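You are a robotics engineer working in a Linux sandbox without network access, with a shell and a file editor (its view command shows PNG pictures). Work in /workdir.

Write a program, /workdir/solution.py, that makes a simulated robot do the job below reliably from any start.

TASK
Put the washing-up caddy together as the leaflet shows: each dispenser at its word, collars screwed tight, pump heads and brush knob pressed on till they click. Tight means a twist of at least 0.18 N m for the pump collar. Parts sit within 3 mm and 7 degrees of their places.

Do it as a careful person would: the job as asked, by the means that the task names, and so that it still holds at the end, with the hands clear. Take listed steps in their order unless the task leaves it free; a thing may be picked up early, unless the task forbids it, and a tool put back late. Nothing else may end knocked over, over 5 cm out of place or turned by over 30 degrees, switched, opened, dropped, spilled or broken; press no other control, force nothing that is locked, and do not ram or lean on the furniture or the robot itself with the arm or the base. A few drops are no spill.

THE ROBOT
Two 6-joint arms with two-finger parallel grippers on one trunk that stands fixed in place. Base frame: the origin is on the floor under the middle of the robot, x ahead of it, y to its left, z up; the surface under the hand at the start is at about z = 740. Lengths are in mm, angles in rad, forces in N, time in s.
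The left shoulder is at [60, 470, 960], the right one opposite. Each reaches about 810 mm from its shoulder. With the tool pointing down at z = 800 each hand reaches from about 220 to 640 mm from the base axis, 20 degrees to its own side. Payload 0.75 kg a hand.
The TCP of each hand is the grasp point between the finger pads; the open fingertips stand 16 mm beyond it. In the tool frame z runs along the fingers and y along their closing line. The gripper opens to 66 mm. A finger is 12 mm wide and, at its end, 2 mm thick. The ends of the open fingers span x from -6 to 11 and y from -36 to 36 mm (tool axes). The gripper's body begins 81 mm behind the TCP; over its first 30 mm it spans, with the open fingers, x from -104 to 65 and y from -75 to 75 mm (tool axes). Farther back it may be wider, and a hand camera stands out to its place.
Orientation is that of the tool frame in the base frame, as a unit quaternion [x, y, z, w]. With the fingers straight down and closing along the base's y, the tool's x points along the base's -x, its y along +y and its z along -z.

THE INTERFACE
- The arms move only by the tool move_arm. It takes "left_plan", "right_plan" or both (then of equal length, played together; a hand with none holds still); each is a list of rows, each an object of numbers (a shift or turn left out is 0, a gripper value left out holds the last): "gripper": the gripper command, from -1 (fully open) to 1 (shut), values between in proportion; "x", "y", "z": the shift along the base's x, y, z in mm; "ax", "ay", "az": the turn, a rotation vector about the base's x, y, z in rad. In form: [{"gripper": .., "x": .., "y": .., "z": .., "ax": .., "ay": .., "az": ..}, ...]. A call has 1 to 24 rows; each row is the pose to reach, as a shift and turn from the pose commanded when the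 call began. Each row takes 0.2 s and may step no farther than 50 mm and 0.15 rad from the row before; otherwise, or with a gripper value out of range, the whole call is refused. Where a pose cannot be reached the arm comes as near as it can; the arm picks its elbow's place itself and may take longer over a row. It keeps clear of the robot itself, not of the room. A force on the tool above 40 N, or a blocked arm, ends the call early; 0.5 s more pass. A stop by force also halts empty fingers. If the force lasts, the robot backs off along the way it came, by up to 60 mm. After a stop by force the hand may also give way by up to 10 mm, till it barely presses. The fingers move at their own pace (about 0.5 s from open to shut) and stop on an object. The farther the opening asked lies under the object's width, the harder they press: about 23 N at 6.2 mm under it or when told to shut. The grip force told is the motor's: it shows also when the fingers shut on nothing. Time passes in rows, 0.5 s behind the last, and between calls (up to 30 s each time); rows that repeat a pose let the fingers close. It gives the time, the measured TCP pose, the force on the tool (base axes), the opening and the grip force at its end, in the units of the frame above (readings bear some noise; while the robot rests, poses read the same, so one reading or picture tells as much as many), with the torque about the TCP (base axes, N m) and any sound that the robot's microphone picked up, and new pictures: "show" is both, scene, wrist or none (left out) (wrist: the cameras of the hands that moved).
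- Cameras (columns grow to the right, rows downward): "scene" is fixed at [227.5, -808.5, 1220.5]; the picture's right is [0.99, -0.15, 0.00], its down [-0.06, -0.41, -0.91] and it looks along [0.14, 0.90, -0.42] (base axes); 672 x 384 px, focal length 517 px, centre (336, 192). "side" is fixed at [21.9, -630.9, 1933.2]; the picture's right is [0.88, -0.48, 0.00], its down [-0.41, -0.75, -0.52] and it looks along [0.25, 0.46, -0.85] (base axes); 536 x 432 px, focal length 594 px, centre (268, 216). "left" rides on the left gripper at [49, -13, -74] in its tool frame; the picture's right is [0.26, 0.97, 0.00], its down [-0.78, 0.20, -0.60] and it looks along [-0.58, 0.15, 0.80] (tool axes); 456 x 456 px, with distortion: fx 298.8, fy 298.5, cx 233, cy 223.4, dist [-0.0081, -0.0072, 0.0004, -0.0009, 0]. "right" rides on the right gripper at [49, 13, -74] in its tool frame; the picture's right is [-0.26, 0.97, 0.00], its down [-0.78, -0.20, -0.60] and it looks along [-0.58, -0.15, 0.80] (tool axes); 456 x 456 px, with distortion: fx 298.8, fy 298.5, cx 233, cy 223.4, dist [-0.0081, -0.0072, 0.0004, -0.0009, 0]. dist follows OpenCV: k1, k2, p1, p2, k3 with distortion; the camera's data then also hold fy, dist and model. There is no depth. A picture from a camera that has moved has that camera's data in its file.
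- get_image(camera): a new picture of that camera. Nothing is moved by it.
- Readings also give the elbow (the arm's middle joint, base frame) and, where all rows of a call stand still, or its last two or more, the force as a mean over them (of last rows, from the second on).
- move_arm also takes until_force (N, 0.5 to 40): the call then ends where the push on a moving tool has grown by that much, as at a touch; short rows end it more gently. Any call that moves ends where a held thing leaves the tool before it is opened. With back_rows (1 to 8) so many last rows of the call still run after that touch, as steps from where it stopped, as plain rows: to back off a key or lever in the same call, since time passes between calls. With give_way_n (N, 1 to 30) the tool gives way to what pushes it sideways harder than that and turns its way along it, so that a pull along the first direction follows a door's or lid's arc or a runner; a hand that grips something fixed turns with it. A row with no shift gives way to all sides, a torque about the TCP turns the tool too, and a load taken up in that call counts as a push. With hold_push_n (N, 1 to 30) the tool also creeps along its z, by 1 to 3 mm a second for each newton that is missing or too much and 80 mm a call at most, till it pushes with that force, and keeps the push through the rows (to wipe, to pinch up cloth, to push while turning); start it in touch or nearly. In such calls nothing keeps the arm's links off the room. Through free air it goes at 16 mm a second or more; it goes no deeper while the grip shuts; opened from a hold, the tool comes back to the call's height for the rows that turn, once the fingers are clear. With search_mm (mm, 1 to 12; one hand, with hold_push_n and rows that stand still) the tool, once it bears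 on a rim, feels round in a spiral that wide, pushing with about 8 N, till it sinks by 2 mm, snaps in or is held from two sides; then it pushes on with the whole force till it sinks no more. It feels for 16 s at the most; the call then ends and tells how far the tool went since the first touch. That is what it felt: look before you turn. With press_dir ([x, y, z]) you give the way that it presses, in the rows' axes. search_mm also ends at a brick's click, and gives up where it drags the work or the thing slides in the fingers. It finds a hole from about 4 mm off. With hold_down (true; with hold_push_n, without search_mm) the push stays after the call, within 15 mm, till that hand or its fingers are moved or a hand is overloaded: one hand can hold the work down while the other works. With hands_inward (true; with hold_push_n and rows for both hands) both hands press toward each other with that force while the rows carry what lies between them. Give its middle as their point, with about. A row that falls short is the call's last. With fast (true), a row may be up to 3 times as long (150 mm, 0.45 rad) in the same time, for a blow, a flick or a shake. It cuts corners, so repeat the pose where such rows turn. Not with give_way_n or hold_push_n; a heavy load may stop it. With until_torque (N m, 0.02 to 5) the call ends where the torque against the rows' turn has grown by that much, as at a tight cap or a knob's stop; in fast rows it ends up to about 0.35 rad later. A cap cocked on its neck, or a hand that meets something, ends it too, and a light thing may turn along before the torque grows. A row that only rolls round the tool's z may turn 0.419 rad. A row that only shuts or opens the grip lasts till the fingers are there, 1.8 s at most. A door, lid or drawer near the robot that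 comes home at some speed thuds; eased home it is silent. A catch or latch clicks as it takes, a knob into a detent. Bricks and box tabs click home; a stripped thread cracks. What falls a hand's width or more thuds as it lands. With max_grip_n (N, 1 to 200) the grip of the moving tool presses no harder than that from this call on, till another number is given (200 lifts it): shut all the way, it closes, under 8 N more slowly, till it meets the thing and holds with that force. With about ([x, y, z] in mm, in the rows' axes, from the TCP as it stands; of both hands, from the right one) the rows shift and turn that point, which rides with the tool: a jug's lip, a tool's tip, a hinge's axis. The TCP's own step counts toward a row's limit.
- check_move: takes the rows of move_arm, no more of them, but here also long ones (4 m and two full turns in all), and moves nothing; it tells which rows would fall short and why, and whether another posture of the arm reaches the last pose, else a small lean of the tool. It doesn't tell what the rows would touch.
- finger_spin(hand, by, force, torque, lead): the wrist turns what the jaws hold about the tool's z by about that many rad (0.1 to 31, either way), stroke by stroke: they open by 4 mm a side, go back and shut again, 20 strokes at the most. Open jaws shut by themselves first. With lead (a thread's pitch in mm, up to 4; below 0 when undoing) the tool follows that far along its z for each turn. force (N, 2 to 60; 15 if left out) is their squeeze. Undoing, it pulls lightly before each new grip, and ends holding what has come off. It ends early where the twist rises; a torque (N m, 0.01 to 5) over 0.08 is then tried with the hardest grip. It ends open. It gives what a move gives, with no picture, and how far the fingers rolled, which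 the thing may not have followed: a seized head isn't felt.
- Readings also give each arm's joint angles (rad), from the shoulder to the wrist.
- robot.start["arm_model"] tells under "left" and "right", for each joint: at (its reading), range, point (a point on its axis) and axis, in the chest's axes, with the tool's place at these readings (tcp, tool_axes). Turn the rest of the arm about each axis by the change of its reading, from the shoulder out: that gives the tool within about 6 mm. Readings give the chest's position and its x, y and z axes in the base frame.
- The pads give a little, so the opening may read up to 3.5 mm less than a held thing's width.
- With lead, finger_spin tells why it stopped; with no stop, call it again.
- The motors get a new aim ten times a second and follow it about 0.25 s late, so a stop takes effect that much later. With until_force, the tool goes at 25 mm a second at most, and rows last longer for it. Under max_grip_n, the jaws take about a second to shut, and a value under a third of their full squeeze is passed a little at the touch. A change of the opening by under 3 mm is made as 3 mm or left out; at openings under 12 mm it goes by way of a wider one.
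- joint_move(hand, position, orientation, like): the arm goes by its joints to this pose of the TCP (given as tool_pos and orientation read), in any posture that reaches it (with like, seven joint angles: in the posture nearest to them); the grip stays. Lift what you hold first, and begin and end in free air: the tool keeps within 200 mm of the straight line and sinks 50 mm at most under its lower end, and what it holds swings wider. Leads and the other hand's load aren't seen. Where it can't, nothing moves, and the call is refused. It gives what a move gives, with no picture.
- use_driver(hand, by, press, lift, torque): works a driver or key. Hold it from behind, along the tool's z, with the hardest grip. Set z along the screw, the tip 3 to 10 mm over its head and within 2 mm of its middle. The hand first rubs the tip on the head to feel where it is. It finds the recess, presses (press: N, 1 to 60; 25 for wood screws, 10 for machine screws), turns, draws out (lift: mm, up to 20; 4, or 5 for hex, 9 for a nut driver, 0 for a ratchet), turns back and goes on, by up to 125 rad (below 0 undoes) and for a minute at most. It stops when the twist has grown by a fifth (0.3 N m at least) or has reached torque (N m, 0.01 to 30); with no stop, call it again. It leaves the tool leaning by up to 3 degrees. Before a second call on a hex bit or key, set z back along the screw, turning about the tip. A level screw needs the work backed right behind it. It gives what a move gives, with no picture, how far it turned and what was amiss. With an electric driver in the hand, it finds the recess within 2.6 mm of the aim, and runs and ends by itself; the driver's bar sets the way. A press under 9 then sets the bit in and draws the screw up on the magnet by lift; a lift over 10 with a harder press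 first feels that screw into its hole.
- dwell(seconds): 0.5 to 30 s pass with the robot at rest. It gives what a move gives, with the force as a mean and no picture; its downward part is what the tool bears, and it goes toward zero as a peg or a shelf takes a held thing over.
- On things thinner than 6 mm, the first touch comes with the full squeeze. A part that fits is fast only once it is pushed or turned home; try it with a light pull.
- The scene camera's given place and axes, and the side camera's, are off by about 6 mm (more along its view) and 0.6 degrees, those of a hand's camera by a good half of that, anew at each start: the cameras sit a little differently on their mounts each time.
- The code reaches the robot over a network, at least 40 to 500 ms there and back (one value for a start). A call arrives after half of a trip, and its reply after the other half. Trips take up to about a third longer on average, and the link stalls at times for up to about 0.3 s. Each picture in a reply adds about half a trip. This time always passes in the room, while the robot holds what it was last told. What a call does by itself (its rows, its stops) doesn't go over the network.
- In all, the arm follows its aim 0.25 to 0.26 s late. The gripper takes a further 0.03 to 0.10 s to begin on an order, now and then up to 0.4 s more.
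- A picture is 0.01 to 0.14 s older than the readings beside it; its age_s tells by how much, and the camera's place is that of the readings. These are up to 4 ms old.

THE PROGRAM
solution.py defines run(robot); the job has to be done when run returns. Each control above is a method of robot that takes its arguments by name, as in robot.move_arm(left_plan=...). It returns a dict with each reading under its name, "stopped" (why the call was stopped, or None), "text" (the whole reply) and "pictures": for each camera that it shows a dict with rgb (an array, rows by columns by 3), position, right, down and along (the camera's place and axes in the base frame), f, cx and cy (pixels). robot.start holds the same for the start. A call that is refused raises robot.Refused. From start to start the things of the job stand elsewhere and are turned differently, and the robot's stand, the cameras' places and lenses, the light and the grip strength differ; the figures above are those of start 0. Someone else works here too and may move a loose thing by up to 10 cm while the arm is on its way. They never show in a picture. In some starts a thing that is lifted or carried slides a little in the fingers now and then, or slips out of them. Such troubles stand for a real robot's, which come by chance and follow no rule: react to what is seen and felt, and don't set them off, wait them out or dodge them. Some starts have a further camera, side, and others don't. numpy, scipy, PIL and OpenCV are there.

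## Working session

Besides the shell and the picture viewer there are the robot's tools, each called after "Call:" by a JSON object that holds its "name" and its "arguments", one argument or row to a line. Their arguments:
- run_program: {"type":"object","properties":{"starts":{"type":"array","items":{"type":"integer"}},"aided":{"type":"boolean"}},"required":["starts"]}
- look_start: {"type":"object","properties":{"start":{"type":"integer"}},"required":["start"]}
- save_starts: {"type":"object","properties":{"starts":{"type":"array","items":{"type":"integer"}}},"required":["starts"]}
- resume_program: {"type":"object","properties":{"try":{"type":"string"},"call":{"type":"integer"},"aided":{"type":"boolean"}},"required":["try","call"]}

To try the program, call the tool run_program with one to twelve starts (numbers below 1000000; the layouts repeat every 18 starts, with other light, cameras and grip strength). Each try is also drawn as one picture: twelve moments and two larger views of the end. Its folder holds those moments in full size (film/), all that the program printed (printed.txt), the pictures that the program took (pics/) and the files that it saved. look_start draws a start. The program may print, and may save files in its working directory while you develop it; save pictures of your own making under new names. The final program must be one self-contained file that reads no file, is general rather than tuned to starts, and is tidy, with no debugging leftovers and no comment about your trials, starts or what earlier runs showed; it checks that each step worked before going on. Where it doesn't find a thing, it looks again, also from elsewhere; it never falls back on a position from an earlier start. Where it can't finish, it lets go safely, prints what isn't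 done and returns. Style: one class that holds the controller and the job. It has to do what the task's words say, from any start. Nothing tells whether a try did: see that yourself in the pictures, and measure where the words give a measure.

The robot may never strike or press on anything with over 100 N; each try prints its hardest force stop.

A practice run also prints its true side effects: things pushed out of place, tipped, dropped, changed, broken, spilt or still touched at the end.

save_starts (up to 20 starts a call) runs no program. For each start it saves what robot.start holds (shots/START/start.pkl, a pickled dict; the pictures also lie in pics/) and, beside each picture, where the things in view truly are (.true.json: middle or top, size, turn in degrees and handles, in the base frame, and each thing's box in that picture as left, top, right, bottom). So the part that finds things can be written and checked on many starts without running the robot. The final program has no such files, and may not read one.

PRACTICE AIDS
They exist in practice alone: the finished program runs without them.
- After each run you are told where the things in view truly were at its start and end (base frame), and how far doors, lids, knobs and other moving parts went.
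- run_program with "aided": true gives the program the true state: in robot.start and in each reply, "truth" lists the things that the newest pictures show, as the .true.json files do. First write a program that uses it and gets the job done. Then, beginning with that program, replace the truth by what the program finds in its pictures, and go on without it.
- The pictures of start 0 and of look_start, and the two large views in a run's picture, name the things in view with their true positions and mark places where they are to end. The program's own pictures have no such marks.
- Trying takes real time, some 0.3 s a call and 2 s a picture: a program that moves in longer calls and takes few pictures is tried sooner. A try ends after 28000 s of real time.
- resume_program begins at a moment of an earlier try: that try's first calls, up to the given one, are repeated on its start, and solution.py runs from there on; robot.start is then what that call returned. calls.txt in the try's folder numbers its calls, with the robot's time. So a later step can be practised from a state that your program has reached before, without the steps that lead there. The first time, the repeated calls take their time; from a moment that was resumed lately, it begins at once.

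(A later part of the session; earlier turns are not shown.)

```bash
cd /workdir; ls; wc -l src/*.py dev.py x2.py; cat src/a_geometry.py src/b_shapes.py
```

```text
_resume.py
build.sh
dev.py
e1.py
e2.py
e3.py
e4.py
e5.py
e6.py
fit1.py
fit2.py
fit3.py
fit4.py
fit5.py
fit6.py
fit7.py
fit8.py
job.py
kin.py
lay.py
lg.sh
mk.sh
off.py
pics
res.py
runs
sect.py
shots
show.py
show2.py
shp.py
solution.py
src
start0
t1.py
t10.py
t11.py
t12.py
t2.py
t3.py
t4.py
t5.py
t6.py
t7.py
t8.py
t9.py
tools.py
v
vis.py
x1.py
x2.py
xlib.py
  177 src/a_geometry.py
  252 src/b_shapes.py
  212 src/c_pictures.py
  286 src/d_sense.py
  152 src/e_move.py
  114 src/f_plan.py
  152 src/g_handle.py
   73 dev.py
   37 x2.py
 1455 total
"""Puts the washing-up caddy together as its leaflet shows.

The outlines of the parts are fitted to the pictures of the hand cameras. One Kalman filter
holds the places of all parts and the errors of both arms, so every look also calibrates the
arm that takes it. Lengths are in mm, angles in rad; a pose is a 4 x 4 matrix.
"""
from contextlib import contextmanager
from functools import lru_cache
from types import SimpleNamespace as Record

import cv2
import numpy as np
from scipy.spatial.transform import Rotation

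cv2.setNumThreads(1)

TABLE = 740.0
HANDS = ("left", "right")
OTHER = {"left": "right", "right": "left"}
SIDE = {"left": 1, "right": -1}


# ---------------------------------------------------------------- poses

def pose(shift=(0, 0, 0), turn=(0, 0, 0)):
    """The pose, or stack of poses, with this shift and rotation vector."""
    shift, turn = np.broadcast_arrays(np.asarray(shift, float), np.asarray(turn, float))
    out = np.tile(np.eye(4), shift.shape[:-1] + (1, 1))
    matrices = Rotation.from_rotvec(turn.reshape(-1, 3).copy()).as_matrix()
    out[..., :3, :3] = matrices.reshape(shift.shape + (3,))
    out[..., :3, 3] = shift
    return out


def spin(axis, angle):
    """A turn, or stack of turns, about the x (0), y (1) or z (2) axis."""
    out = np.tile(np.eye(4), np.shape(angle) + (1, 1))
    i, j = (axis + 1) % 3, (axis + 2) % 3
    out[..., i, i] = out[..., j, j] = np.cos(angle)
    out[..., j, i], out[..., i, j] = np.sin(angle), -np.sin(angle)
    return out


def twist(step):
    return pose(step[..., :3], step[..., 3:])


def untwist(frame):
    return np.r_[frame[:3, 3], Rotation.from_matrix(frame[:3, :3]).as_rotvec()]


def inverse(frame):
    return np.linalg.inv(frame)


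def carry(frame, points):
    """Points, given in a frame, as seen from outside it."""
    points = np.asarray(points, float)
    if frame.ndim == 2:
        return points @ frame[:3, :3].T + frame[:3, 3]
    return points @ frame[..., :3, :3].swapaxes(-1, -2) + frame[..., None, :3, 3]


def adjoint(frame):
    """Maps a small motion, given in a frame, to the same motion as seen from outside it."""
    turn = frame[:3, :3]
    return np.block([[turn, np.cross(frame[:3, 3], turn.T).T], [np.zeros((3, 3)), turn]])


def raised(frame, height):
    return pose([0, 0, height]) @ frame


def heading(frame):
    return np.arctan2(frame[1, 0], frame[0, 0])


def lean(frame):
    return np.arccos(np.clip(frame[2, 2], -1, 1))


def upright(frame, height=TABLE):
    return pose([frame[0, 3], frame[1, 3], height], [0, 0, heading(frame)])


def length(vectors):
    return np.linalg.norm(vectors, axis=-1)


def unit(vectors):
    return vectors / np.maximum(length(vectors), 1e-9)[..., None]


def wrap(angle, period=2 * np.pi):
    return (angle + period / 2) % period - period / 2


def pointing(place, azimuth, tilt=0):
    """A tool pose: fingers down, camera looking toward the azimuth, fingertips tilted that way."""
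    return pose(place) @ spin(2, azimuth) @ spin(1, np.pi - tilt)


# ---------------------------------------------------------------- the arms

SHOULDER = {hand: np.array([60.0, 470.0 * SIDE[hand], 960.0]) for hand in HANDS}
UPPER_ARM, FOREARM, TOOL = np.array([59.55, 0, 300.0]), 300.0, 199.8
JOINTS = [0, 1, 3, 4, 5, 6]
JOINT_LOW = np.array([-3.0, -1.7, 0.42, -2.0, 0.1, -2.95])
JOINT_HIGH = np.array([3.0, 1.2, 2.9, 2.0, 2.1, 2.95])
FRICTION = np.array([2.7, 13.0, 8.0, 1.7, 2.3, 4.5]) / 1000
LINKS = pose([[0, 0, 0], [0, 0, 0], UPPER_ARM, [0, 0, FOREARM], [0, 0, 0], [0, 0, 0], [0, 0, TOOL]])
AXES = (2, 1, 1, 2, 1, 2)


def senses(hand):
    return np.array([-SIDE[hand] if axis == 2 else 1 for axis in AXES])


def chain(hand, joints):
    """The frames of the six joints and of the tool."""
    frames, frame = [], pose(SHOULDER[hand])
    for link, axis, angle in zip(LINKS, AXES, np.moveaxis(joints * senses(hand), -1, 0)):
        frame = frame @ link @ spin(axis, angle)
        frames.append(frame)
    return frames + [frame @ LINKS[6]]


def forward(hand, joints):
    return chain(hand, joints)[-1]


def jacobian(hand, joints, point):
    """How each joint shifts a point that rides on the tool, and how it turns the tool."""
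    frames = chain(hand, joints)
    axes = np.array([frame[:3, axis] for frame, axis in zip(frames, AXES)]) * senses(hand)[:, None]
    return np.c_[np.cross(axes, [point - frame[:3, 3] for frame in frames[:6]]), axes].T


def backward(hand, tool):
    """The joints for a tool pose or a stack of them; NaN where it is out of reach."""
    wrist = tool[..., :3, 3] - TOOL * tool[..., :3, 2] - SHOULDER[hand]
    upper, crook = length(UPPER_ARM), np.arctan2(UPPER_ARM[0], UPPER_ARM[2])
    cosine = (length(wrist) ** 2 - upper ** 2 - FOREARM ** 2) / (2 * upper * FOREARM)
    bend = np.where(abs(cosine) <= 1, np.arccos(np.clip(cosine, -1, 1)), np.nan)
    waist = np.arctan2(wrist[..., 1], wrist[..., 0])
    shoulder = (np.arctan2(length(wrist[..., :2]), wrist[..., 2]) - crook
                - np.arctan2(FOREARM * np.sin(bend), upper + FOREARM * np.cos(bend)))
    rest = spin(1, -shoulder - bend - crook) @ spin(2, -waist) @ tool
    joints = [waist, shoulder, bend + crook, np.arctan2(rest[..., 1, 2], rest[..., 0, 2]),
              np.arccos(np.clip(rest[..., 2, 2], -1, 1)), np.arctan2(rest[..., 2, 1], -rest[..., 2, 0])]
    return np.stack(joints, -1) * senses(hand)


def read_joints(hand, reading):
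    """The joint angles, refined by the finer readings of the tool and the elbow."""
    joints = np.array(reading[hand + "_joint angles"])[JOINTS]
    frames = chain(hand, joints)
    tool, elbow = frames[6], frames[2][:3, 3]
    turn = Rotation.from_quat(reading[hand + "_orientation"]) * Rotation.from_matrix(tool[:3, :3]).inv()
    slopes = np.vstack([jacobian(hand, joints, tool[:3, 3]),
                        jacobian(hand, joints, elbow)[:3] * [1, 1, 0, 0, 0, 0], np.eye(6)])
    misses = np.r_[reading[hand + "_tool_pos"] - tool[:3, 3], turn.as_rotvec(),
                   reading[hand + "_elbow"] - elbow, np.zeros(6)]
    noise = np.repeat([0.07, 0.0006, 0.3, 0.0006], [3, 3, 3, 6])
    return joints + np.linalg.lstsq(slopes / noise[:, None], misses / noise, rcond=None)[0]


def sag(hand, joints):
    """How far the joints sink from their aim under the arm's weight."""
    frames = chain(hand, joints)
    ahead = frames[0][..., :2, 0]
    elbow, wrist = (((frames[i][..., :2, 3] - SHOULDER[hand][:2]) * ahead).sum(-1) for i in (2, 3))
    out = np.zeros(np.shape(joints))
    out[..., 1], out[..., 2], out[..., 4] = 4.2e-5 * elbow + 2.4e-5 * wrist, 1e-5 * (wrist - elbow), 0.005
    return out


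# ---------------------------------------------------------------- shapes

def lathe(profile, x=0, sides=32):
    """Rings of points round an upright axis, from (radius, height) pairs."""
    angles = np.arange(sides) * 2 * np.pi / sides
    circle = np.c_[np.cos(angles), np.sin(angles)] * (1 + (np.pi / sides) ** 2 / 3)
    return np.array([np.c_[circle * radius + [x, 0], np.full(sides, z)] for radius, z in profile])


def prism(profile, x=0, y=0, bevel=0):
    """Rectangular rings of points, from (half length, half width, height) triples."""
    rings = []
    for a, b, z in profile:
        cut = min(bevel, a, b)
        half = np.array([(a, b - cut), (a - cut, b), (cut - a, b), (-a, b - cut)] if bevel else [(a, b), (-a, b)])
        rings.append(np.c_[np.r_[half, -half] + [x, y], np.full(2 * len(half), z)])
    return np.array(rings)


def box(a, b, low, high, y=0, bevel=0):
    sides = [(a - bevel, b - bevel, low), (a, b, low + bevel), (a, b, high - bevel), (a - bevel, b - bevel, high)]
    return prism([(0, 0, low)] + (sides if bevel else sides[1:3]) + [(0, 0, high)], 0, y, bevel)


def well(x, a, b, top):
    rim = [(4, 10.3), (4, top - 1.7), (3.2, top), (0, top - 3.6), (0, 10.3)]
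    return prism([(a + out, b + out, z) for out, z in rim], x)


def mesh(lofts, crease=62):
    """Faces and edges over stacks of rings; an edge sharper than the crease shows as a line."""
    corners, faces, edges, sides = [], [], [], []
    for loft in lofts:
        rings, count = loft.shape[:2]
        first_corner, first_face = sum(map(len, corners)), sum(map(len, faces))
        ring, place = np.mgrid[:rings - 1, :count]
        here, beside = ring * count + place, ring * count + (place + 1) % count
        corners.append(loft.reshape(-1, 3))
        faces.append(first_corner + np.dstack([here, beside, beside + count, here + count]).reshape(-1, 4))
        edges.append(first_corner + np.r_[np.dstack([beside, beside + count]),
                                          np.dstack([here, beside])[1:]].reshape(-1, 2))
        sides.append(first_face + np.r_[np.dstack([here, beside]),
                                        np.dstack([here, here - count])[1:]].reshape(-1, 2))
    corners, faces, edges, sides = map(np.concatenate, (corners, faces, edges, sides))
    quads, ends = corners[faces], corners[edges]
    spans = np.cross(quads[:, 2] - quads[:, 0], quads[:, 3] - quads[:, 1])
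    normals = unit(spans)
    fold = (normals[sides[:, 0]] * normals[sides[:, 1]]).sum(1)
    real = (fold < 0.9999) & (length(normals[sides]).min(1) > 0.5) & (length(ends[:, 0] - ends[:, 1]) > 1e-3)
    middle = (corners.min(0) + corners.max(0)) / 2
    return Record(quads=quads, normals=normals, levels=(normals * quads.mean(1)).sum(1), ends=ends[real],
                  sides=sides[real], sharp=fold[real] < np.cos(np.radians(crease)), areas=length(spans) / 2,
                  middle=middle, radius=length(corners - middle).max())


def outline(shape, eye, step):
    """Points and directions along the edges that face the eye, about one step of angle apart."""
    facing = (shape.normals @ eye > shape.levels)[shape.sides].sum(1)
    start, end = shape.ends[(facing == 1) | ((facing == 2) & shape.sharp)].swapaxes(0, 1)
    sight = (start + end) / 2 - eye
    spans = length(np.cross(end - start, sight)) / length(sight) ** 2
    passed = np.cumsum(spans)
    marks = np.arange(step / 2, spans.sum(), step)
    edge = np.searchsorted(passed[:-1], marks)
    along = (end - start)[edge]
    return end[edge] - along * ((passed[edge] - marks) / spans[edge])[:, None], unit(along)


def hides(shape, frame, points):
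    """Which of the points a shape hides; all is given as seen from the camera."""
    hidden = np.zeros(len(points), bool)
    near = length(np.cross(unit(points), carry(frame, shape.middle))) < shape.radius
    if near.any():
        back = inverse(frame)
        eye, local = back[:3, 3], carry(back, points[near])
        front = shape.normals @ eye > shape.levels
        behind = local @ shape.normals[front].T < shape.levels[front] - 0.3
        quads = shape.quads[front] - eye
        for wall in np.cross(quads, np.roll(quads, -1, 1)).swapaxes(0, 1):
            behind &= (local - eye) @ wall.T <= 1e-3
        hidden[near] = behind.any(1)
    return hidden


def slab(a, b, low, high, x=0, y=0):
    """A box to keep clear of: middle, half sizes and the radius of its upright edges."""
    return [x, y, (low + high) / 2, a, b, (high - low) / 2, 0]


def drum(radius, low, high, x=0):
    return [x, 0, (low + high) / 2, radius, radius, (high - low) / 2, radius]


def walls(x, a, b, top):
    return [solid for sign in (-1, 1) for solid in (slab(2, b + 4, 10, top, x + sign * (a + 2)),
                                                    slab(a + 4, 2, 10, top, x, sign * (b + 2)))]


def gaps(solids, points):
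    """The distance of each point from the nearest of the solids; below zero inside."""
    over = abs(points[..., None, :] - solids[:, :3]) - solids[:, 3:6]
    flat = over[..., :2] + solids[:, 6:]
    across = length(np.maximum(flat, 0)) + np.minimum(flat.max(-1), 0) - solids[:, 6]
    outside = np.hypot(np.maximum(across, 0), np.maximum(over[..., 2], 0))
    return (outside + np.minimum(np.maximum(across, over[..., 2]), 0)).min(-1)


def skin(solids, step):
    """Points spread over the surfaces of the solids."""
    points = []
    for solid in np.array(solids, float):
        axes = [np.linspace(-1, 1, int(np.ceil(2 * half / step)) + 1) for half in solid[3:6]]
        grid = np.stack(np.meshgrid(*axes), -1).reshape(-1, 3)
        grid = grid[abs(grid).max(1) == 1]
        if solid[6]:
            grid[:, :2] = unit(grid[:, :2]) * abs(grid[:, :2]).max(1, keepdims=True)
        points.append(solid[:3] + grid * solid[3:6])
    return np.concatenate(points)


def finger_loft(sign):
    sections = [(0, 0, 18, 18, -80), (-22, 22, 9.5, 29, -80), (-22, 33.4, 7.6, 29, -61),
                (-22.8, 33.4, 6.7, 28.2, -51.7), (-20.75, 19.2, 5.3, 25.2, -37.9),
                (-1.73, 8.23, 0.1, 1.76, 16), (3, 3, 1, 1, 16)]
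    loft = np.array([[(near, outer, z), (far, outer, z), (far, inner, z), (near, inner, z)]
                     for far, near, inner, outer, z in sections])
    return loft[:, ::sign] * [1, sign, 1]


@lru_cache(64)
def finger_pair(opening):
    return Record(shape=mesh([finger_loft(sign) + [0, sign * opening / 2, 0] for sign in (1, -1)], 180))


FINGER_SKIN = np.concatenate([np.linspace(finger_loft(1)[5], finger_loft(1)[4], 10).reshape(-1, 3),
                              np.linspace(finger_loft(1)[3], finger_loft(1)[1], 4).reshape(-1, 3), [[3, 1.8, 16]]])
GRIPPER = np.array([slab(30, 75, -118, -81), slab(30, 26, -150, -92, -74), slab(15, 24, -92, -60, 52),
                    slab(34, 32, -235, -118)])
GRIPPER_SKIN = skin(GRIPPER, 22)
PAD = np.array([3.0, 0, 8])
ROUND = 24
TILTS = np.radians([-30, -20, -10, 0, 10, 20, 27, 34, 41, 48, 55])


def hand_skin(opening):
    """Points on the gripper, and the room that each needs round it."""
    finger = FINGER_SKIN + [0, opening / 2, 0]
    return np.r_[finger, finger * [1, -1, 1], GRIPPER_SKIN], np.repeat([0, 9], [2 * len(finger), len(GRIPPER_SKIN)])


def opening_for(width):
    return min(width + 14, 66)


def sort(lofts, solids, rims, turns, grips=(), crease=62, swing=np.pi, apart=(7, 7), doubt=2.5):
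    """A kind of part: its looks, its bulk, the level rims that show from above, its symmetry and its grips.

    A grip is (point, width, closing); it closes along the part's x or y axis, or any way. The
    grasps are the tool's poses on the part, by grip, azimuth and tilt.
    """
    solids = np.array(solids, float)
    towers = solids + np.array([0, 0, -100, 0, 0, 100, 0])
    azimuths = spin(2, np.arange(ROUND) * 2 * np.pi / ROUND)[:, None]
    grasps, allowed = [], []
    for point, width, closing in grips:
        grasps.append(pose(point) @ azimuths @ pointing([0, 0, 0], 0, TILTS) @ pose(-PAD))
        points, padding = hand_skin(opening_for(width))
        square = abs(grasps[-1][..., "xyz".find(closing), 1]) > 0.999 if closing else True
        allowed.append(((gaps(towers, carry(grasps[-1], points)) - padding).min(-1) > 2) & square)
    return Record(shape=mesh(lofts, crease), solids=solids, towers=towers, skin=skin(solids, 14), rims=rims,
                  turns=turns, swing=swing / turns, apart=apart, doubt=doubt, grasps=np.array(grasps),
                  allowed=np.array(allowed), widths=[grip[1] for grip in grips])


def ring(radius, z, x=0):
    return lathe([(radius, z)], x, 24)[0]


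def frame_of(a, b, z, x=0, y=0):
    return prism([(a, b, z)], x, y)[0]


GRID_BARS = np.linspace(-34.4, 34.4, 8)
KINDS = {
    "base": sort(
        [prism([(139.5, 45.7, 0), (139.5, 45.7, 9), (138.2, 44.4, 10.3), (0, 0, 10.3)]),
         well(-108.1, 25.6, 25.6, 31), well(-42.1, 25.6, 25.6, 31), well(33.65, 33.8, 37.8, 41.1),
         lathe([(32.3, 10.3), (32.3, 18.2), (28.3, 18.2), (28.3, 10.3)], 105.8)],
        [slab(140, 46, 0, 10), drum(32.3, 10, 18, 105.8)]
        + walls(-108, 25.6, 25.6, 31) + walls(-42, 25.6, 25.6, 31) + walls(33.7, 33.8, 37.8, 41),
        [frame_of(139.5, 45.7, 10), frame_of(28, 28, 31, -108), frame_of(28, 28, 31, -42),
         frame_of(36, 40, 41, 33.7), ring(30, 18, 106)], 1,
        [((14, y, 31), 4, "y") for y in (-39.8, 39.8)], crease=60),
    "leaflet": sort(
        [carry(spin(1, 0.5), box(0.3, 210, 0, 298))],
        [slab(30, 215, 0, z + 20, 0.55 * z + 29) for z in range(0, 260, 20)],
        [np.array([[0, -210, 1], [0, 210, 1]])], 1, swing=0.3, apart=(7, 61), doubt=35),
    "block": sort([box(27.8, 59.8, 0, 72)], [slab(28, 60, 0, 72)], [frame_of(28, 60, 72)], 2),
    "bottle": sort(
        [box(25, 25, 0, 90.6, bevel=3.1), lathe([(12, 90.6), (12, 108), (8, 108), (8, 90.7)])],
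        [slab(25, 25, 0, 90.5), drum(12, 90, 108)], [frame_of(24, 24, 90), ring(8, 108), ring(12, 108)], 4,
        [((0, 0, 103.5), 24, ""), ((0, 0, 80), 50, "x"), ((0, 0, 80), 50, "y")]),
    "pump": sort(
        [lathe([(0, -100), (2.5, -100), (2.5, -38), (7.7, -38), (7.7, 0), (11.4, 0), (11.4, 1.5), (5.75, 1.5),
                (5.75, 34.3), (5.1, 35), (0, 35)], sides=24)],
        [drum(2.5, -100, -38), drum(7.7, -38, 0), drum(11.4, 0, 1.5), drum(5.75, 1.5, 35)],
        [ring(5.7, 35), ring(11.4, 1.5)], ROUND, [((0, 0, 22), 11.5, "")], crease=50),
    "collar": sort([lathe([(0, 0), (16, 0), (16, 15.7), (15.05, 17), (6.6, 17), (6.6, 16.9)])],
                   [drum(16, 0, 17)], [ring(15, 17), ring(6.6, 17), ring(6.6, 17)], ROUND, [((0, 0, 11), 32, "")],
                   crease=50),
    "head": sort(
        [lathe([(0, 0), (10.4, 0), (10.4, 18.6), (9.35, 20), (0, 20)], sides=24), box(3.65, 13, 14, 19.1, -21.5, 0.8)],
        [drum(10.3, 0, 20), slab(3.7, 13, 14, 19, 0, -21.5)], [ring(10, 19), frame_of(3.6, 12, 19, 0, -22.5)], 1,
        [((0, 0, 12), 21, "")], crease=50),
    "grid": sort(
        [box(33, 2.6, 0, 5.6, y) for y in (-34.4, 34.4)] + [box(2, 35.4, 5, 41.9), box(4.95, 13.8, 41.1, 56, bevel=1.2)],
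        [slab(33, 37, 0, 5.6), slab(2, 35.5, 5, 42), slab(5, 14, 41, 56)],
        [frame_of(33, 2.6, 5, 0, y) for y in GRID_BARS] + [frame_of(5, 14, 56), frame_of(2, 35, 42)], 2,
        [((0, 0, 51), 10, "x"), ((0, 0, 52), 27.6, "y")], doubt=5),
    "bar": sort([box(12.5, 35, 0, 54, bevel=2.2)], [slab(12.5, 35, 0, 54)], [frame_of(12, 34.5, 53)], 2,
                [((0, y, 47), 25, "x") for y in (-24, 0, 24)]),
    "dish": sort([lathe([(0, 0), (28, 0), (28, 24), (22.7, 24), (22.7, 6.7), (0, 6.7)])],
                 [drum(28, 0, 24)], [ring(28, 24), ring(22.7, 24)], ROUND, [((0, 0, 19), 56, "")]),
    "brush": sort(
        [lathe([(0, 0), (20.6, 0), (20.6, 21.5), (22, 21.5), (22, 34.7), (4.9, 34.7), (4.9, 48), (0, 48)])],
        [drum(20.6, 0, 21), drum(22, 21, 35), drum(5, 35, 48)], [ring(22, 35), ring(4.9, 48)], ROUND,
        [((0, 0, 31), 44, "")]),
    "knob": sort([lathe([(0, 0), (11.3, 0), (11.3, 15.3), (16, 15.8), (16, 26.8), (10.95, 32), (0, 32)])],
                 [drum(11.3, 0, 15), drum(16, 15, 32)], [ring(11, 32), ring(16, 27)], ROUND,
                 [((0, 0, 26), 32, "")], crease=30),
}

# Each part's kind, and its lightness, redness and blueness compared with the table.
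PARTS = {
    "base": ("base", -0.55, -0.02, 0.04),
    "leaflet": ("leaflet", 0.25, 0.06, -0.12),
    "pump block": ("block", 0, 0.17, -0.21),
    "DISH dispenser": ("bottle", -0.25, -0.27, -0.29),
    "HANDS dispenser": ("bottle", 0.18, 0.07, -0.13),
    "soap": ("bar", -0.06, -0.28, 0.31),
    "brush": ("brush", 0.03, 0.16, -0.24),
    "knob": ("knob", -0.48, 0.55, -0.09),
    "grid": ("grid", 0.05, 0.02, -0.01),
    "dish": ("dish", 0.09, 0.02, -0.02),
    "pumice": ("bar", 0.15, 0.02, -0.04),
    "first head": ("head", -0.6, 0, 0.02),
    "second head": ("head", -0.6, 0, 0.02),
    "first collar": ("collar", -0.08, 0.03, -0.04),
    "second collar": ("collar", -0.08, 0.03, -0.04),
    "first pump": ("pump", 0.08, 0.02, -0.02),
    "second pump": ("pump", 0.08, 0.02, -0.02),
}
```

```bash
cd /workdir; cat src/c_pictures.py src/d_sense.py
```

```text
# ---------------------------------------------------------------- pictures

def make_view(picture, hand, joints, opening):
    logs = np.log(picture["rgb"].astype(np.float32) + 30)
    return Record(hand=hand, joints=joints, opening=opening, logs=cv2.GaussianBlur(logs, (0, 0), 0.7), fields={},
                  focal=np.array([picture["f"], picture.get("fy", picture["f"])]),
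                  centre=np.array([picture["cx"], picture["cy"]]) - 0.5, dist=np.array(picture.get("dist", [0] * 5)).tolist())


def silhouette(views):
    """One view in which the fingers, which stay put in all the views, are black on white."""
    logs = np.median([view.logs for view in views], 0).mean(2)
    level = np.median(logs[:len(logs) // 3])
    return Record(**dict(vars(views[0]), logs=np.dstack([np.clip(logs, level - 0.5, level - 0.1)] * 3), fields={}))


def project(view, points):
    depth = np.maximum(points[..., 2], 1)
    x, y = points[..., 0] / depth, points[..., 1] / depth
    k1, k2, p1, p2, k3 = view.dist
    out = np.minimum(x * x + y * y, 2)
    gain = 1 + out * (k1 + out * (k2 + out * k3))
    return np.stack([x * gain + 2 * p1 * x * y + p2 * (out + 2 * x * x),
                     y * gain + 2 * p2 * x * y + p1 * (out + 2 * y * y)], -1) * view.focal + view.centre


def in_picture(view, pixels):
    return ((pixels > 3) & (pixels < np.array(view.logs.shape[1::-1]) - 4)).all(-1)


def pick_up(image, pixels, border=cv2.BORDER_REPLICATE):
    """The image's values at a two-dimensional array of pixels."""
    return cv2.remap(image, pixels.astype(np.float32), None, cv2.INTER_LINEAR, borderMode=border)


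def edge_field(view, blur):
    """At each pixel the strength of the edge, as a vector at twice the angle of its normal."""
    if 0 not in view.fields:
        dx, dy = cv2.Sobel(view.logs, -1, 1, 0) / 8, cv2.Sobel(view.logs, -1, 0, 1) / 8
        field = np.dstack([(dx * dx - dy * dy).mean(2), (2 * dx * dy).mean(2)])
        strength = np.maximum(np.sqrt(length(field)) - 0.004, 0)
        view.fields[0] = unit(field) * (strength / (strength + 0.02))[..., None]
    if blur not in view.fields:
        field = view.fields[0]
        view.fields[blur] = cv2.GaussianBlur(field, (0, 0), blur) - 0.7 * cv2.GaussianBlur(field, (0, 0), 3 * blur + 2)
    return view.fields[blur]


def doubled(normals):
    return np.stack([normals[..., 0] ** 2 - normals[..., 1] ** 2, 2 * normals[..., 0] * normals[..., 1]], -1)


def trace(view, shape, frame, screens, step=4):
    """The visible marks on a shape's outline: place, pixel, normal, and how a motion shifts them along it."""
    local, along = outline(shape, inverse(frame)[:3, 3], step / view.focal[0])
    points = carry(frame, local)
    kept = np.flatnonzero(in_picture(view, project(view, points)) & (points[:, 2] > 10))
    for screen in screens:
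        if len(kept):
            kept = kept[~hides(*screen, points[kept])]
    local, points = local[kept], points[kept]
    pixels = project(view, points)
    normals = unit(project(view, carry(frame, local + 0.1 * along[kept])) - pixels)[:, ::-1] * [1, -1]
    across = normals * view.focal / points[:, 2:]
    pull = np.c_[across, -(across * points[:, :2]).sum(1) / points[:, 2]] @ frame[:3, :3]
    return Record(local=local, pixels=pixels, normals=normals, slopes=np.c_[pull, np.cross(local, pull)],
                  blur=0.15 * view.focal[0] / points[:, 2])


def edges_near(view, marks, reach):
    """The offsets and weights of the picture's edges along the normal of each mark."""
    steps = np.arange(-reach - 0.5, reach + 0.6, 0.5)
    line = marks.pixels[:, None] + steps[:, None] * marks.normals[:, None]
    aside = marks.normals[:, None, ::-1] * [1.5, -1.5]
    values = sum(pick_up(view.logs, line + k * aside) for k in (-1, 0, 1)) / 3
    rise = np.sqrt(((values[:, 2:] - values[:, :-2]) ** 2).mean(2))
    before, here, after = rise[:, :-2], rise[:, 1:-1], rise[:, 2:]
    peak = (here >= before) & (here > after) & (here > 0.012)
    offsets = steps[2:-2] + 0.25 * (before - after) / np.minimum(before - 2 * here + after, -1e-6)
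    return np.where(peak, offsets, 0), np.where(peak, (here - 0.012) / (here + 0.04), 0)


def fit_outline(view, shape, frame, screens, spread, motion, rounds):
    """Fits a shape to a picture by a small motion of known covariance."""
    for widths in rounds:
        item = (shape, frame @ twist(motion))
        marks, begun = trace(view, *item, screens + [item]), motion
        if len(marks.local) < 10:
            return Record(motion=motion, quality=0, count=0)
        offsets, strengths = edges_near(view, marks, int(2.5 * widths[0]) + 2)
        for width in widths:
            shifts, slack = marks.slopes @ (motion - begun), np.hypot(width, marks.blur)
            weights = strengths * np.exp(-0.5 * ((offsets - shifts[:, None]) / slack[:, None]) ** 2)
            total = weights.sum(1)
            misses = (weights * offsets).sum(1) / np.maximum(total, 1e-9) - shifts
            trust = total / (total + 0.03)
            weighted = marks.slopes.T * trust / (4 * slack ** 2)
            grip = weighted @ marks.slopes
            damping = np.linalg.inv(np.eye(6) + grip @ spread)
            news = damping @ weighted @ (misses + marks.slopes @ motion)
            motion = spread @ news
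    return Record(motion=motion, news=news, gain=damping @ grip, count=len(marks.local),
                  quality=np.mean(trust * np.exp(-0.6 * (misses / slack) ** 2)))


def search_outline(view, marks, frame, spread, count, random):
    """Likely motions of a shape whose place is known too roughly for a direct fit."""
    chosen = np.linspace(0, len(marks.local) - 1, 80).astype(int)
    values, vectors = np.linalg.eigh(spread)
    root = vectors * np.sqrt(np.maximum(values, 0))
    scale = np.sqrt(((marks.slopes @ root) ** 2).mean(0))
    draws = 1.3 * random.standard_normal((count, 6))
    for blur, keep in ((3, count // 125 + 8), (2, count // 250 + 6), (1.2, 6), (1.2, 6)):
        pixels = project(view, carry(frame @ twist(draws @ root.T), marks.local[chosen]).astype(np.float32))
        match = pick_up(edge_field(view, blur), pixels, cv2.BORDER_CONSTANT) * doubled(marks.normals[chosen])
        best = draws[np.argsort(0.001 * (draws ** 2).sum(1) - match.sum(2).mean(1))[:keep]]
        jitter = np.minimum(0.45 * blur / np.maximum(scale, 1e-6), 0.5)
        draws = np.r_[best, np.repeat(best, 40, 0) + jitter * random.standard_normal((40 * keep, 6))]
    apart = [best[0]]
    for draw in best:
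        if all(length((draw - other) * scale) > 3 for other in apart):
            apart.append(draw)
    return [root @ draw for draw in apart[:3]]


def best_fit(view, shape, frame, screens, spread, random):
    """A shape's fit, with a search first where its place is vague. None if it is out of sight."""
    marks = trace(view, shape, frame, screens + [(shape, frame)], 3)
    if len(marks.local) < 14:
        return None
    vague = np.sqrt(np.mean((marks.slopes @ spread * marks.slopes).sum(1)))
    starts = [np.zeros(6)]
    if vague > 2.5:
        starts += search_outline(view, marks, frame, spread, int(min(25 * vague ** 2, 4000)), random)
    rounds = [(4, 3, 2), (2, 1.4, 1), (1, 0.7, 0.6)] if vague > 1.2 else [(1.5, 1.0, 0.7), (0.7, 0.6)]
    fits = [fit_outline(view, shape, frame, screens, spread, start, rounds) for start in starts]
    return max(fits, key=lambda fit: fit.quality * min(1, 1.6 * fit.count / len(marks.local)))


def colours(view, shape, frame, screens, random):
    """The colours, as logarithms, at points spread over what shows of a shape."""
    sight = inverse(frame)[:3, 3] - shape.quads.mean(1)
    areas = np.maximum((unit(sight) * shape.normals).sum(1), 0) * shape.areas
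    quads = shape.quads[random.choice(len(areas), 120, p=areas / areas.sum())]
    points = carry(frame, (quads * random.dirichlet(np.ones(4), len(quads))[..., None]).sum(1))
    shown = in_picture(view, project(view, points))
    for screen in screens + [(shape, frame)]:
        shown &= ~hides(*screen, points)
    return pick_up(view.logs, project(view, points)[None])[0, shown]


CELL = 2.0
FLOOR = np.stack(np.meshgrid(np.arange(200, 800, CELL), np.arange(-500, 600, CELL), indexing="ij"), -1)


def free_mask(view, screens):
    """Where in the picture the fingers don't block the sight."""
    mask = np.ones(view.logs.shape[:2], np.float32)
    for shape, frame in screens:
        for quad in project(view, carry(frame, shape.quads)):
            cv2.fillConvexPoly(mask, np.clip(quad, -2000, 2000).astype(np.int32), 0)
    return cv2.erode(mask, np.ones((13, 13)), borderValue=0)


def plan_view(sights, height, blur):
    """The edges of several (view, camera, mask) sights, laid on one level plane."""
    total, weight = np.zeros(FLOOR.shape, np.float32), np.zeros(FLOOR.shape[:2], np.float32)
    plane = np.dstack([FLOOR, np.full(FLOOR.shape[:2], height)])[::4, ::4]
    for view, camera, mask in sights:
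        coarse = project(view, carry(inverse(camera), plane)).astype(np.float32)
        cells = np.dstack(np.meshgrid(np.arange(FLOOR.shape[1]), np.arange(FLOOR.shape[0]))) / 4
        pixels = pick_up(coarse, cells)
        seen = pick_up(mask, pixels, cv2.BORDER_CONSTANT) > 0.5
        field = pick_up(edge_field(view, blur), pixels)[seen]
        angle = np.arctan2(field[:, 1], field[:, 0]) / 2
        normals = np.c_[np.cos(angle), np.sin(angle)]
        level = np.stack([(pick_up(slope, cells)[seen] * normals).sum(1)
                          for slope in np.gradient(coarse, axis=(0, 1))], -1)
        total[seen] += doubled(unit(level)) * length(field)[:, None]
        weight[seen] += 1
    return total / (weight[..., None] + min(len(sights) / 4, 2))


def rim_matches(kind, plane_at, area, count):
    """The upright poses within an area at which a kind's rims best match the edges on their planes."""
    points, normals = [], []
    extent = length(np.concatenate(kind.rims)[:, :2]).max()
    for rim in kind.rims:
        ahead = np.roll(rim, -1, 0) - rim
        for corner, edge in zip(rim, ahead):
            pieces = int(np.ceil(length(edge) / max(4, extent / 9)))
            points += [corner + edge * (k + 0.5) / pieces for k in range(pieces)]
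            normals += [unit(np.array([edge[1], -edge[0], 0]))] * pieces
    points, normals = np.array(points), np.array(normals)
    margin = int(extent / CELL) + 2
    planes = {z: np.pad(plane_at(TABLE + z).transpose(2, 0, 1), ((0, 0), (margin, margin), (margin, margin)))
              for z in set(points[:, 2])}
    rows, columns = FLOOR.shape[:2]
    best, best_yaw = np.full((rows, columns), -1, np.float32), np.zeros((rows, columns))
    for yaw in np.arange(-kind.swing, kind.swing, max(3.5 / extent, 0.03)) if kind.turns < ROUND else [0]:
        score = np.zeros((rows, columns), np.float32)
        cells = np.round(carry(spin(2, yaw), points)[:, :2] / CELL).astype(int) + margin
        for (i, j), z, weights in zip(cells, points[:, 2], doubled(carry(spin(2, yaw), normals)) / len(points)):
            for plane, weight in zip(planes[z], weights):
                score = cv2.scaleAdd(plane[i:i + rows, j:j + columns], weight, score)
        best_yaw[score > best] = yaw
        best = np.maximum(best, score)
    peaks = np.argwhere(area & (best > 0) & (best == cv2.dilate(best, np.ones(kind.apart))))
    peaks = peaks[np.argsort(-best[tuple(peaks.T)])[:count]]
    return [pose([*FLOOR[i, j], TABLE], [0, 0, best_yaw[i, j]]) for i, j in peaks]


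# ---------------------------------------------------------------- the controller and the job

STATES = 6 * 25
LEARNING = 0.3
SURVEY = [(400, 100, 950, -0.8), (400, 200, 950, -1.8), (300, 150, 1000, 0), (450, 220, 960, -0.2),
          (430, 260, 960, 0.7), (320, 330, 1000, 0), (350, 200, 970, 1.7)]
DETOUR = 1.0
SITE = np.array([slab(152, 60, 0, 50)])
WOBBLE = np.repeat([0.6, 0.003], 3)


class Mishap(Exception):
    """Something did not go as planned; the step has to be taken anew."""


class Missing(Mishap):
    """A part is not where it was believed to be."""

    def __init__(self, part):
        super().__init__(f"the {part.name} is not where it was")
        self.part = part


class Node:
    """Something whose pose the filter holds, relative to a parent or to the room."""

    def __init__(self, slot, frame, parent=None, **more):
        self.slot, self.frame, self.parent = slot, frame, parent
        self.hand = None
        vars(self).update(more)


class CaddyJob:
    def __init__(self, robot):
        self.robot, self.reading = robot, robot.start
        self.random = np.random.default_rng(0)
        self.spread, self.nodes = np.zeros((STATES, STATES)), []
        self.parts = {name: self.add_node(np.eye(4), name=name, kind=KINDS[kind], tint=np.array(tint), found=False)
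                      for name, (kind, *tint) in PARTS.items()}
        self.arms, self.tools, self.cameras = {}, {}, {}
        for hand in HANDS:
            stand = self.add_node(np.eye(4))
            self.loosen(stand, [9, 4, 3, 0.008, 0.008, 0.003], inverse(pose(SHOULDER[hand])))
            joints = read_joints(hand, robot.start)
            arm = self.add_node(None, stand, hand=hand, offsets=np.zeros(6), joints=joints,
                                aim=joints - sag(hand, joints), opening=66.0)
            self.loosen(arm, [0.013, 0.013, 0.013, 0.045, 0.045, 0.045])
            picture = robot.start["pictures"][hand]
            camera = np.eye(4)
            camera[:3] = np.c_[picture["right"], picture["down"], picture["along"], picture["position"]]
            mount = twist(untwist(inverse(forward(hand, joints)) @ camera))
            self.arms[hand], self.tools[hand] = arm, self.add_node(np.eye(4), arm)
            self.cameras[hand] = self.add_node(mount, self.tools[hand])
            self.loosen(self.cameras[hand], [3, 3, 7, 0.006, 0.006, 0.006])
        self.first_spread = self.spread.copy()
        self.busy = self.work_area = None

    # ------------------------------------------------------------ the filter

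    def add_node(self, frame, parent=None, **more):
        first = 6 * len(self.nodes)
        self.nodes.append(Node(slice(first, first + 6), frame, parent, **more))
        return self.nodes[-1]

    def loosen(self, node, doubts, frame=None):
        """Adds doubt to a node's pose, along its own axes or those from which it is seen in the frame."""
        root = np.diag(np.array(doubts, float))
        if frame is not None:
            root = adjoint(inverse(frame)) @ root
        self.spread[node.slot, node.slot] += root @ root.T

    def settle(self, node, frame, parent, doubts):
        """Forgets what was known of a node and puts it at this pose relative to a parent."""
        node.frame, node.parent = frame, parent
        self.spread[node.slot], self.spread[:, node.slot] = 0, 0
        self.loosen(node, doubts)

    def drift(self, hand, travel):
        """What the arm's model misses in one posture fades as the joints travel on."""
        tool, keep = self.tools[hand], np.exp(-travel / 0.3)
        tool.frame = twist(keep * untwist(tool.frame))
        self.spread[tool.slot] *= keep
        self.spread[:, tool.slot] *= keep
        self.loosen(tool, WOBBLE * np.sqrt(1 - keep ** 2))

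    def locate(self, node, view=None):
        """A node's pose in the room, and how the filter's errors move it."""
        if node is None:
            return np.eye(4), np.zeros((6, STATES))
        outer, slopes = self.locate(node.parent, view)
        if node.hand:
            joints = (view.joints if view and view.hand == node.hand else node.joints) + node.offsets
            slopes[:, node.slot] = adjoint(outer) @ jacobian(node.hand, joints, np.zeros(3))
            return outer @ forward(node.hand, joints), slopes
        frame = outer @ node.frame
        if node.slot:
            slopes[:, node.slot] = adjoint(frame)
        return frame, slopes

    def place(self, node, view=None):
        if node is None:
            return np.eye(4)
        if node.hand:
            joints = view.joints if view and view.hand == node.hand else node.joints
            return node.parent.frame @ forward(node.hand, joints + node.offsets)
        return self.place(node.parent, view) @ node.frame

    def correct(self, fit):
        """Takes a fit into the filter."""
        cross = self.spread @ fit.slopes.T
        step = cross @ fit.news
        self.spread -= cross @ fit.gain @ cross.T
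        self.spread = (self.spread + self.spread.T) / 2
        for node in self.nodes:
            if node.hand:
                node.offsets = node.offsets + step[node.slot]
            else:
                node.frame = node.frame @ twist(step[node.slot])

    @contextmanager
    def supposing(self):
        """Whatever the filter takes in within this block is forgotten afterwards."""
        spread, states = self.spread.copy(), [dict(vars(node)) for node in self.nodes]
        yield
        self.spread = spread
        for node, state in zip(self.nodes, states):
            vars(node).update(state)

    def known(self, *but):
        return [part for part in self.parts.values() if part.found and part not in but]

    def stand_at(self, part, frame, doubt):
        """Takes a part to stand on the table at about this pose."""
        swing = 0 if part.kind.turns == ROUND else doubt / part.kind.shape.radius
        self.settle(part, upright(frame), None, [doubt, doubt, 0.15, 0.002, 0.002, swing])
        part.found = True

    # ------------------------------------------------------------ seeing

    def fingers(self, view):
        return Node(None, np.eye(4), self.tools[view.hand], kind=finger_pair(round(view.opening, 1)))

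    def sighted(self, view, nodes):
        """The shapes of the nodes with their poses as seen from the camera."""
        back = inverse(self.place(self.cameras[view.hand], view))
        return [(node.kind.shape, back @ self.place(node, view)) for node in nodes]

    def screens(self, view, but=None):
        """What may hide something in a view."""
        return self.sighted(view, [self.fingers(view)] + self.known(but))

    def match(self, view, node):
        """Fits a node to a view, within what the filter allows; None if it is out of sight."""
        frame, own = self.locate(node, view)
        slopes = adjoint(inverse(frame)) @ (own - self.locate(self.cameras[view.hand], view)[1])
        noise = np.repeat([0.15, 0.12 / max(node.kind.shape.radius, 30)], 3)
        fit = best_fit(view, *self.sighted(view, [node])[0], self.screens(view, node) if node.slot else [],
                       slopes @ self.spread @ slopes.T + np.diag(noise ** 2), self.random)
        if fit:
            fit.slopes = slopes
        return fit

    def register(self, view, node, least=0.4):
        """Takes a node's fit to a view into the filter if it is good, and gives its quality."""
        fit = self.match(view, node)
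        if fit and fit.quality > least:
            self.correct(fit)
        return fit.quality if fit else np.nan

    def likeness(self, view, part):
        """How much of a part's outline is filled with its colour, judged against the table round it."""
        frame = self.place(part, view)
        around = lathe([(part.kind.shape.radius + gap, TABLE) for gap in (10, 30, 50)]) + [*frame[:2, 3], 0]
        pixels = project(view, carry(inverse(self.place(self.cameras[view.hand], view)), around))
        table = pick_up(view.logs, pixels)[in_picture(view, pixels)]
        found = colours(view, *self.sighted(view, [part])[0], self.screens(view, part), self.random)
        if len(table) < 10 or len(found) < 5:
            return 0.3
        warmth = table[:, 0] - table[:, 2]
        tints = found - np.median(table[warmth <= np.median(warmth)], 0)
        tints = tints @ np.array([[0, 1, 0], [1, -1, 0], [0, -1, 1]]).T
        slack = [0.35, 0.06, 0.08] + np.array([0, 0.35, 0.35]) * abs(part.tint)
        return np.mean(np.exp(-0.5 * (((tints - part.tint) / slack) ** 2).sum(1)))

    def review(self, views, parts):
        """Takes in what earlier views show of these parts."""
        for view in views:
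            self.drift(view.hand, np.inf)
            for part in parts:
                self.register(view, part)

    def judge(self, part, frame, views, doubt):
        """How well the views bear out that a part stands at about this pose, and the pose that they give."""
        with self.supposing():
            self.stand_at(part, frame, doubt)
            self.review(views, [part])
            fits = [(self.match(view, part), view) for view in views]
            fits = [(fit.quality * self.likeness(view, part) ** 0.5, min(fit.count / part.kind.shape.radius, 2))
                    for fit, view in fits if fit and fit.count]
            score = sum(quality * weight for quality, weight in fits) / (0.3 + sum(weight for _, weight in fits))
            return score, part.frame

    def planes(self, views, blur):
        """The edges of the views on a level plane, as a function of its height."""
        sights = [(view, self.place(self.cameras[view.hand], view),
                   free_mask(view, self.sighted(view, [self.fingers(view)]))) for view in views]
        return lru_cache(None)(lambda height: plan_view(sights, height, blur))

    def vacant(self, part):
        """The cells of the table at which a part could stand."""
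        cells = np.dstack([FLOOR, np.full(FLOOR.shape[:2], TABLE + 5)])
        least = min(part.kind.solids[0, 3:5].min() - 3, 20)
        free = np.ones(FLOOR.shape[:2], bool)
        for other in self.known(part):
            if other.parent is None:
                free &= gaps(other.kind.solids[:1], carry(inverse(other.frame), cells)) > least
        return free

    def find(self, part, views, planes, area=True):
        """Searches the views for a part that stands on the table, and tells whether it is there."""
        trials = []
        for frame in rim_matches(part.kind, planes, area & self.vacant(part), 20):
            trials.append(self.judge(part, frame, views, part.kind.doubt))
            if len(trials) > 1 and max(score for score, _ in trials) > 0.42:
                break
        score, frame = max(trials, key=lambda trial: trial[0], default=(0, None))
        self.note(part.name, round(float(score), 2))
        if score > 0.3:
            self.stand_at(part, frame, 2)
            self.review(views, [part])
        return score > 0.3

    def find_base(self, views):
        """Finds the base while the arms' errors are still unknown, from the views toward the middle."""
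        base, everywhere = self.parts["base"], np.ones(FLOOR.shape[:2], bool)
        trials = [self.judge(base, frame, [view] + [other for other in views[:4] if other is not view], 15)
                  for view in views[:2] for frame in rim_matches(base.kind, self.planes([view], 2.5), everywhere, 2)]
        score, frame = max(trials, key=lambda trial: trial[0], default=(0, None))
        if score > 0.3:
            self.stand_at(base, frame, 15)
            self.review(views, [base])
        return score > 0.3

    def calibrate(self, views, share):
        """Takes in the survey anew, from the present estimates and with this share of the first doubt."""
        self.spread = share ** 2 * self.first_spread
        for part in self.known():
            self.stand_at(part, part.frame, 2)
        for hand in HANDS:
            own = [view for view in views if view.hand == hand]
            for view in [silhouette(own)] + own[:3]:
                self.register(view, self.fingers(view), 0.5)
        self.review(views, self.known())

    def take_stock(self, views):
        """Finds the things that are still missing, and tells whether none is left."""
        base, block = self.parts["base"], self.parts["pump block"]
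        pumps = [part for part in self.parts.values() if part.kind is KINDS["pump"]]
        if not base.found:
            self.calibrate(views, 1)
            if not self.find_base(views):
                return False
            self.calibrate(views, 0.3)
        behind = (FLOOR[..., 0] > base.frame[0, 3] + 60) & (abs(FLOOR[..., 1]) < 200)
        for _ in range(2):
            planes = self.planes(views, 1.2)
            missing = [part for part in self.parts.values() if not part.found and part not in pumps]
            found = [self.find(part, views, planes, behind if part.name == "leaflet" else True) for part in missing]
            self.calibrate(views, 0.2)
            if all(found):
                break
        else:
            return False
        for pump, side in zip(pumps, (30, -30)):
            self.settle(pump, pose([0, side, 111]), block, [0.6, 0.6, 0.5, 0.01, 0.01, 0])
            pump.found = True
        self.review(views, pumps)
        self.outline_work_area()
        return True

    def outline_work_area(self):
        middles = [part.frame[:2, 3] for part in self.known(self.parts["leaflet"]) if part.parent is None]
        self.work_area = cv2.convexHull(np.array(middles, np.float32))

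    def note(self, *words):
        pass
```

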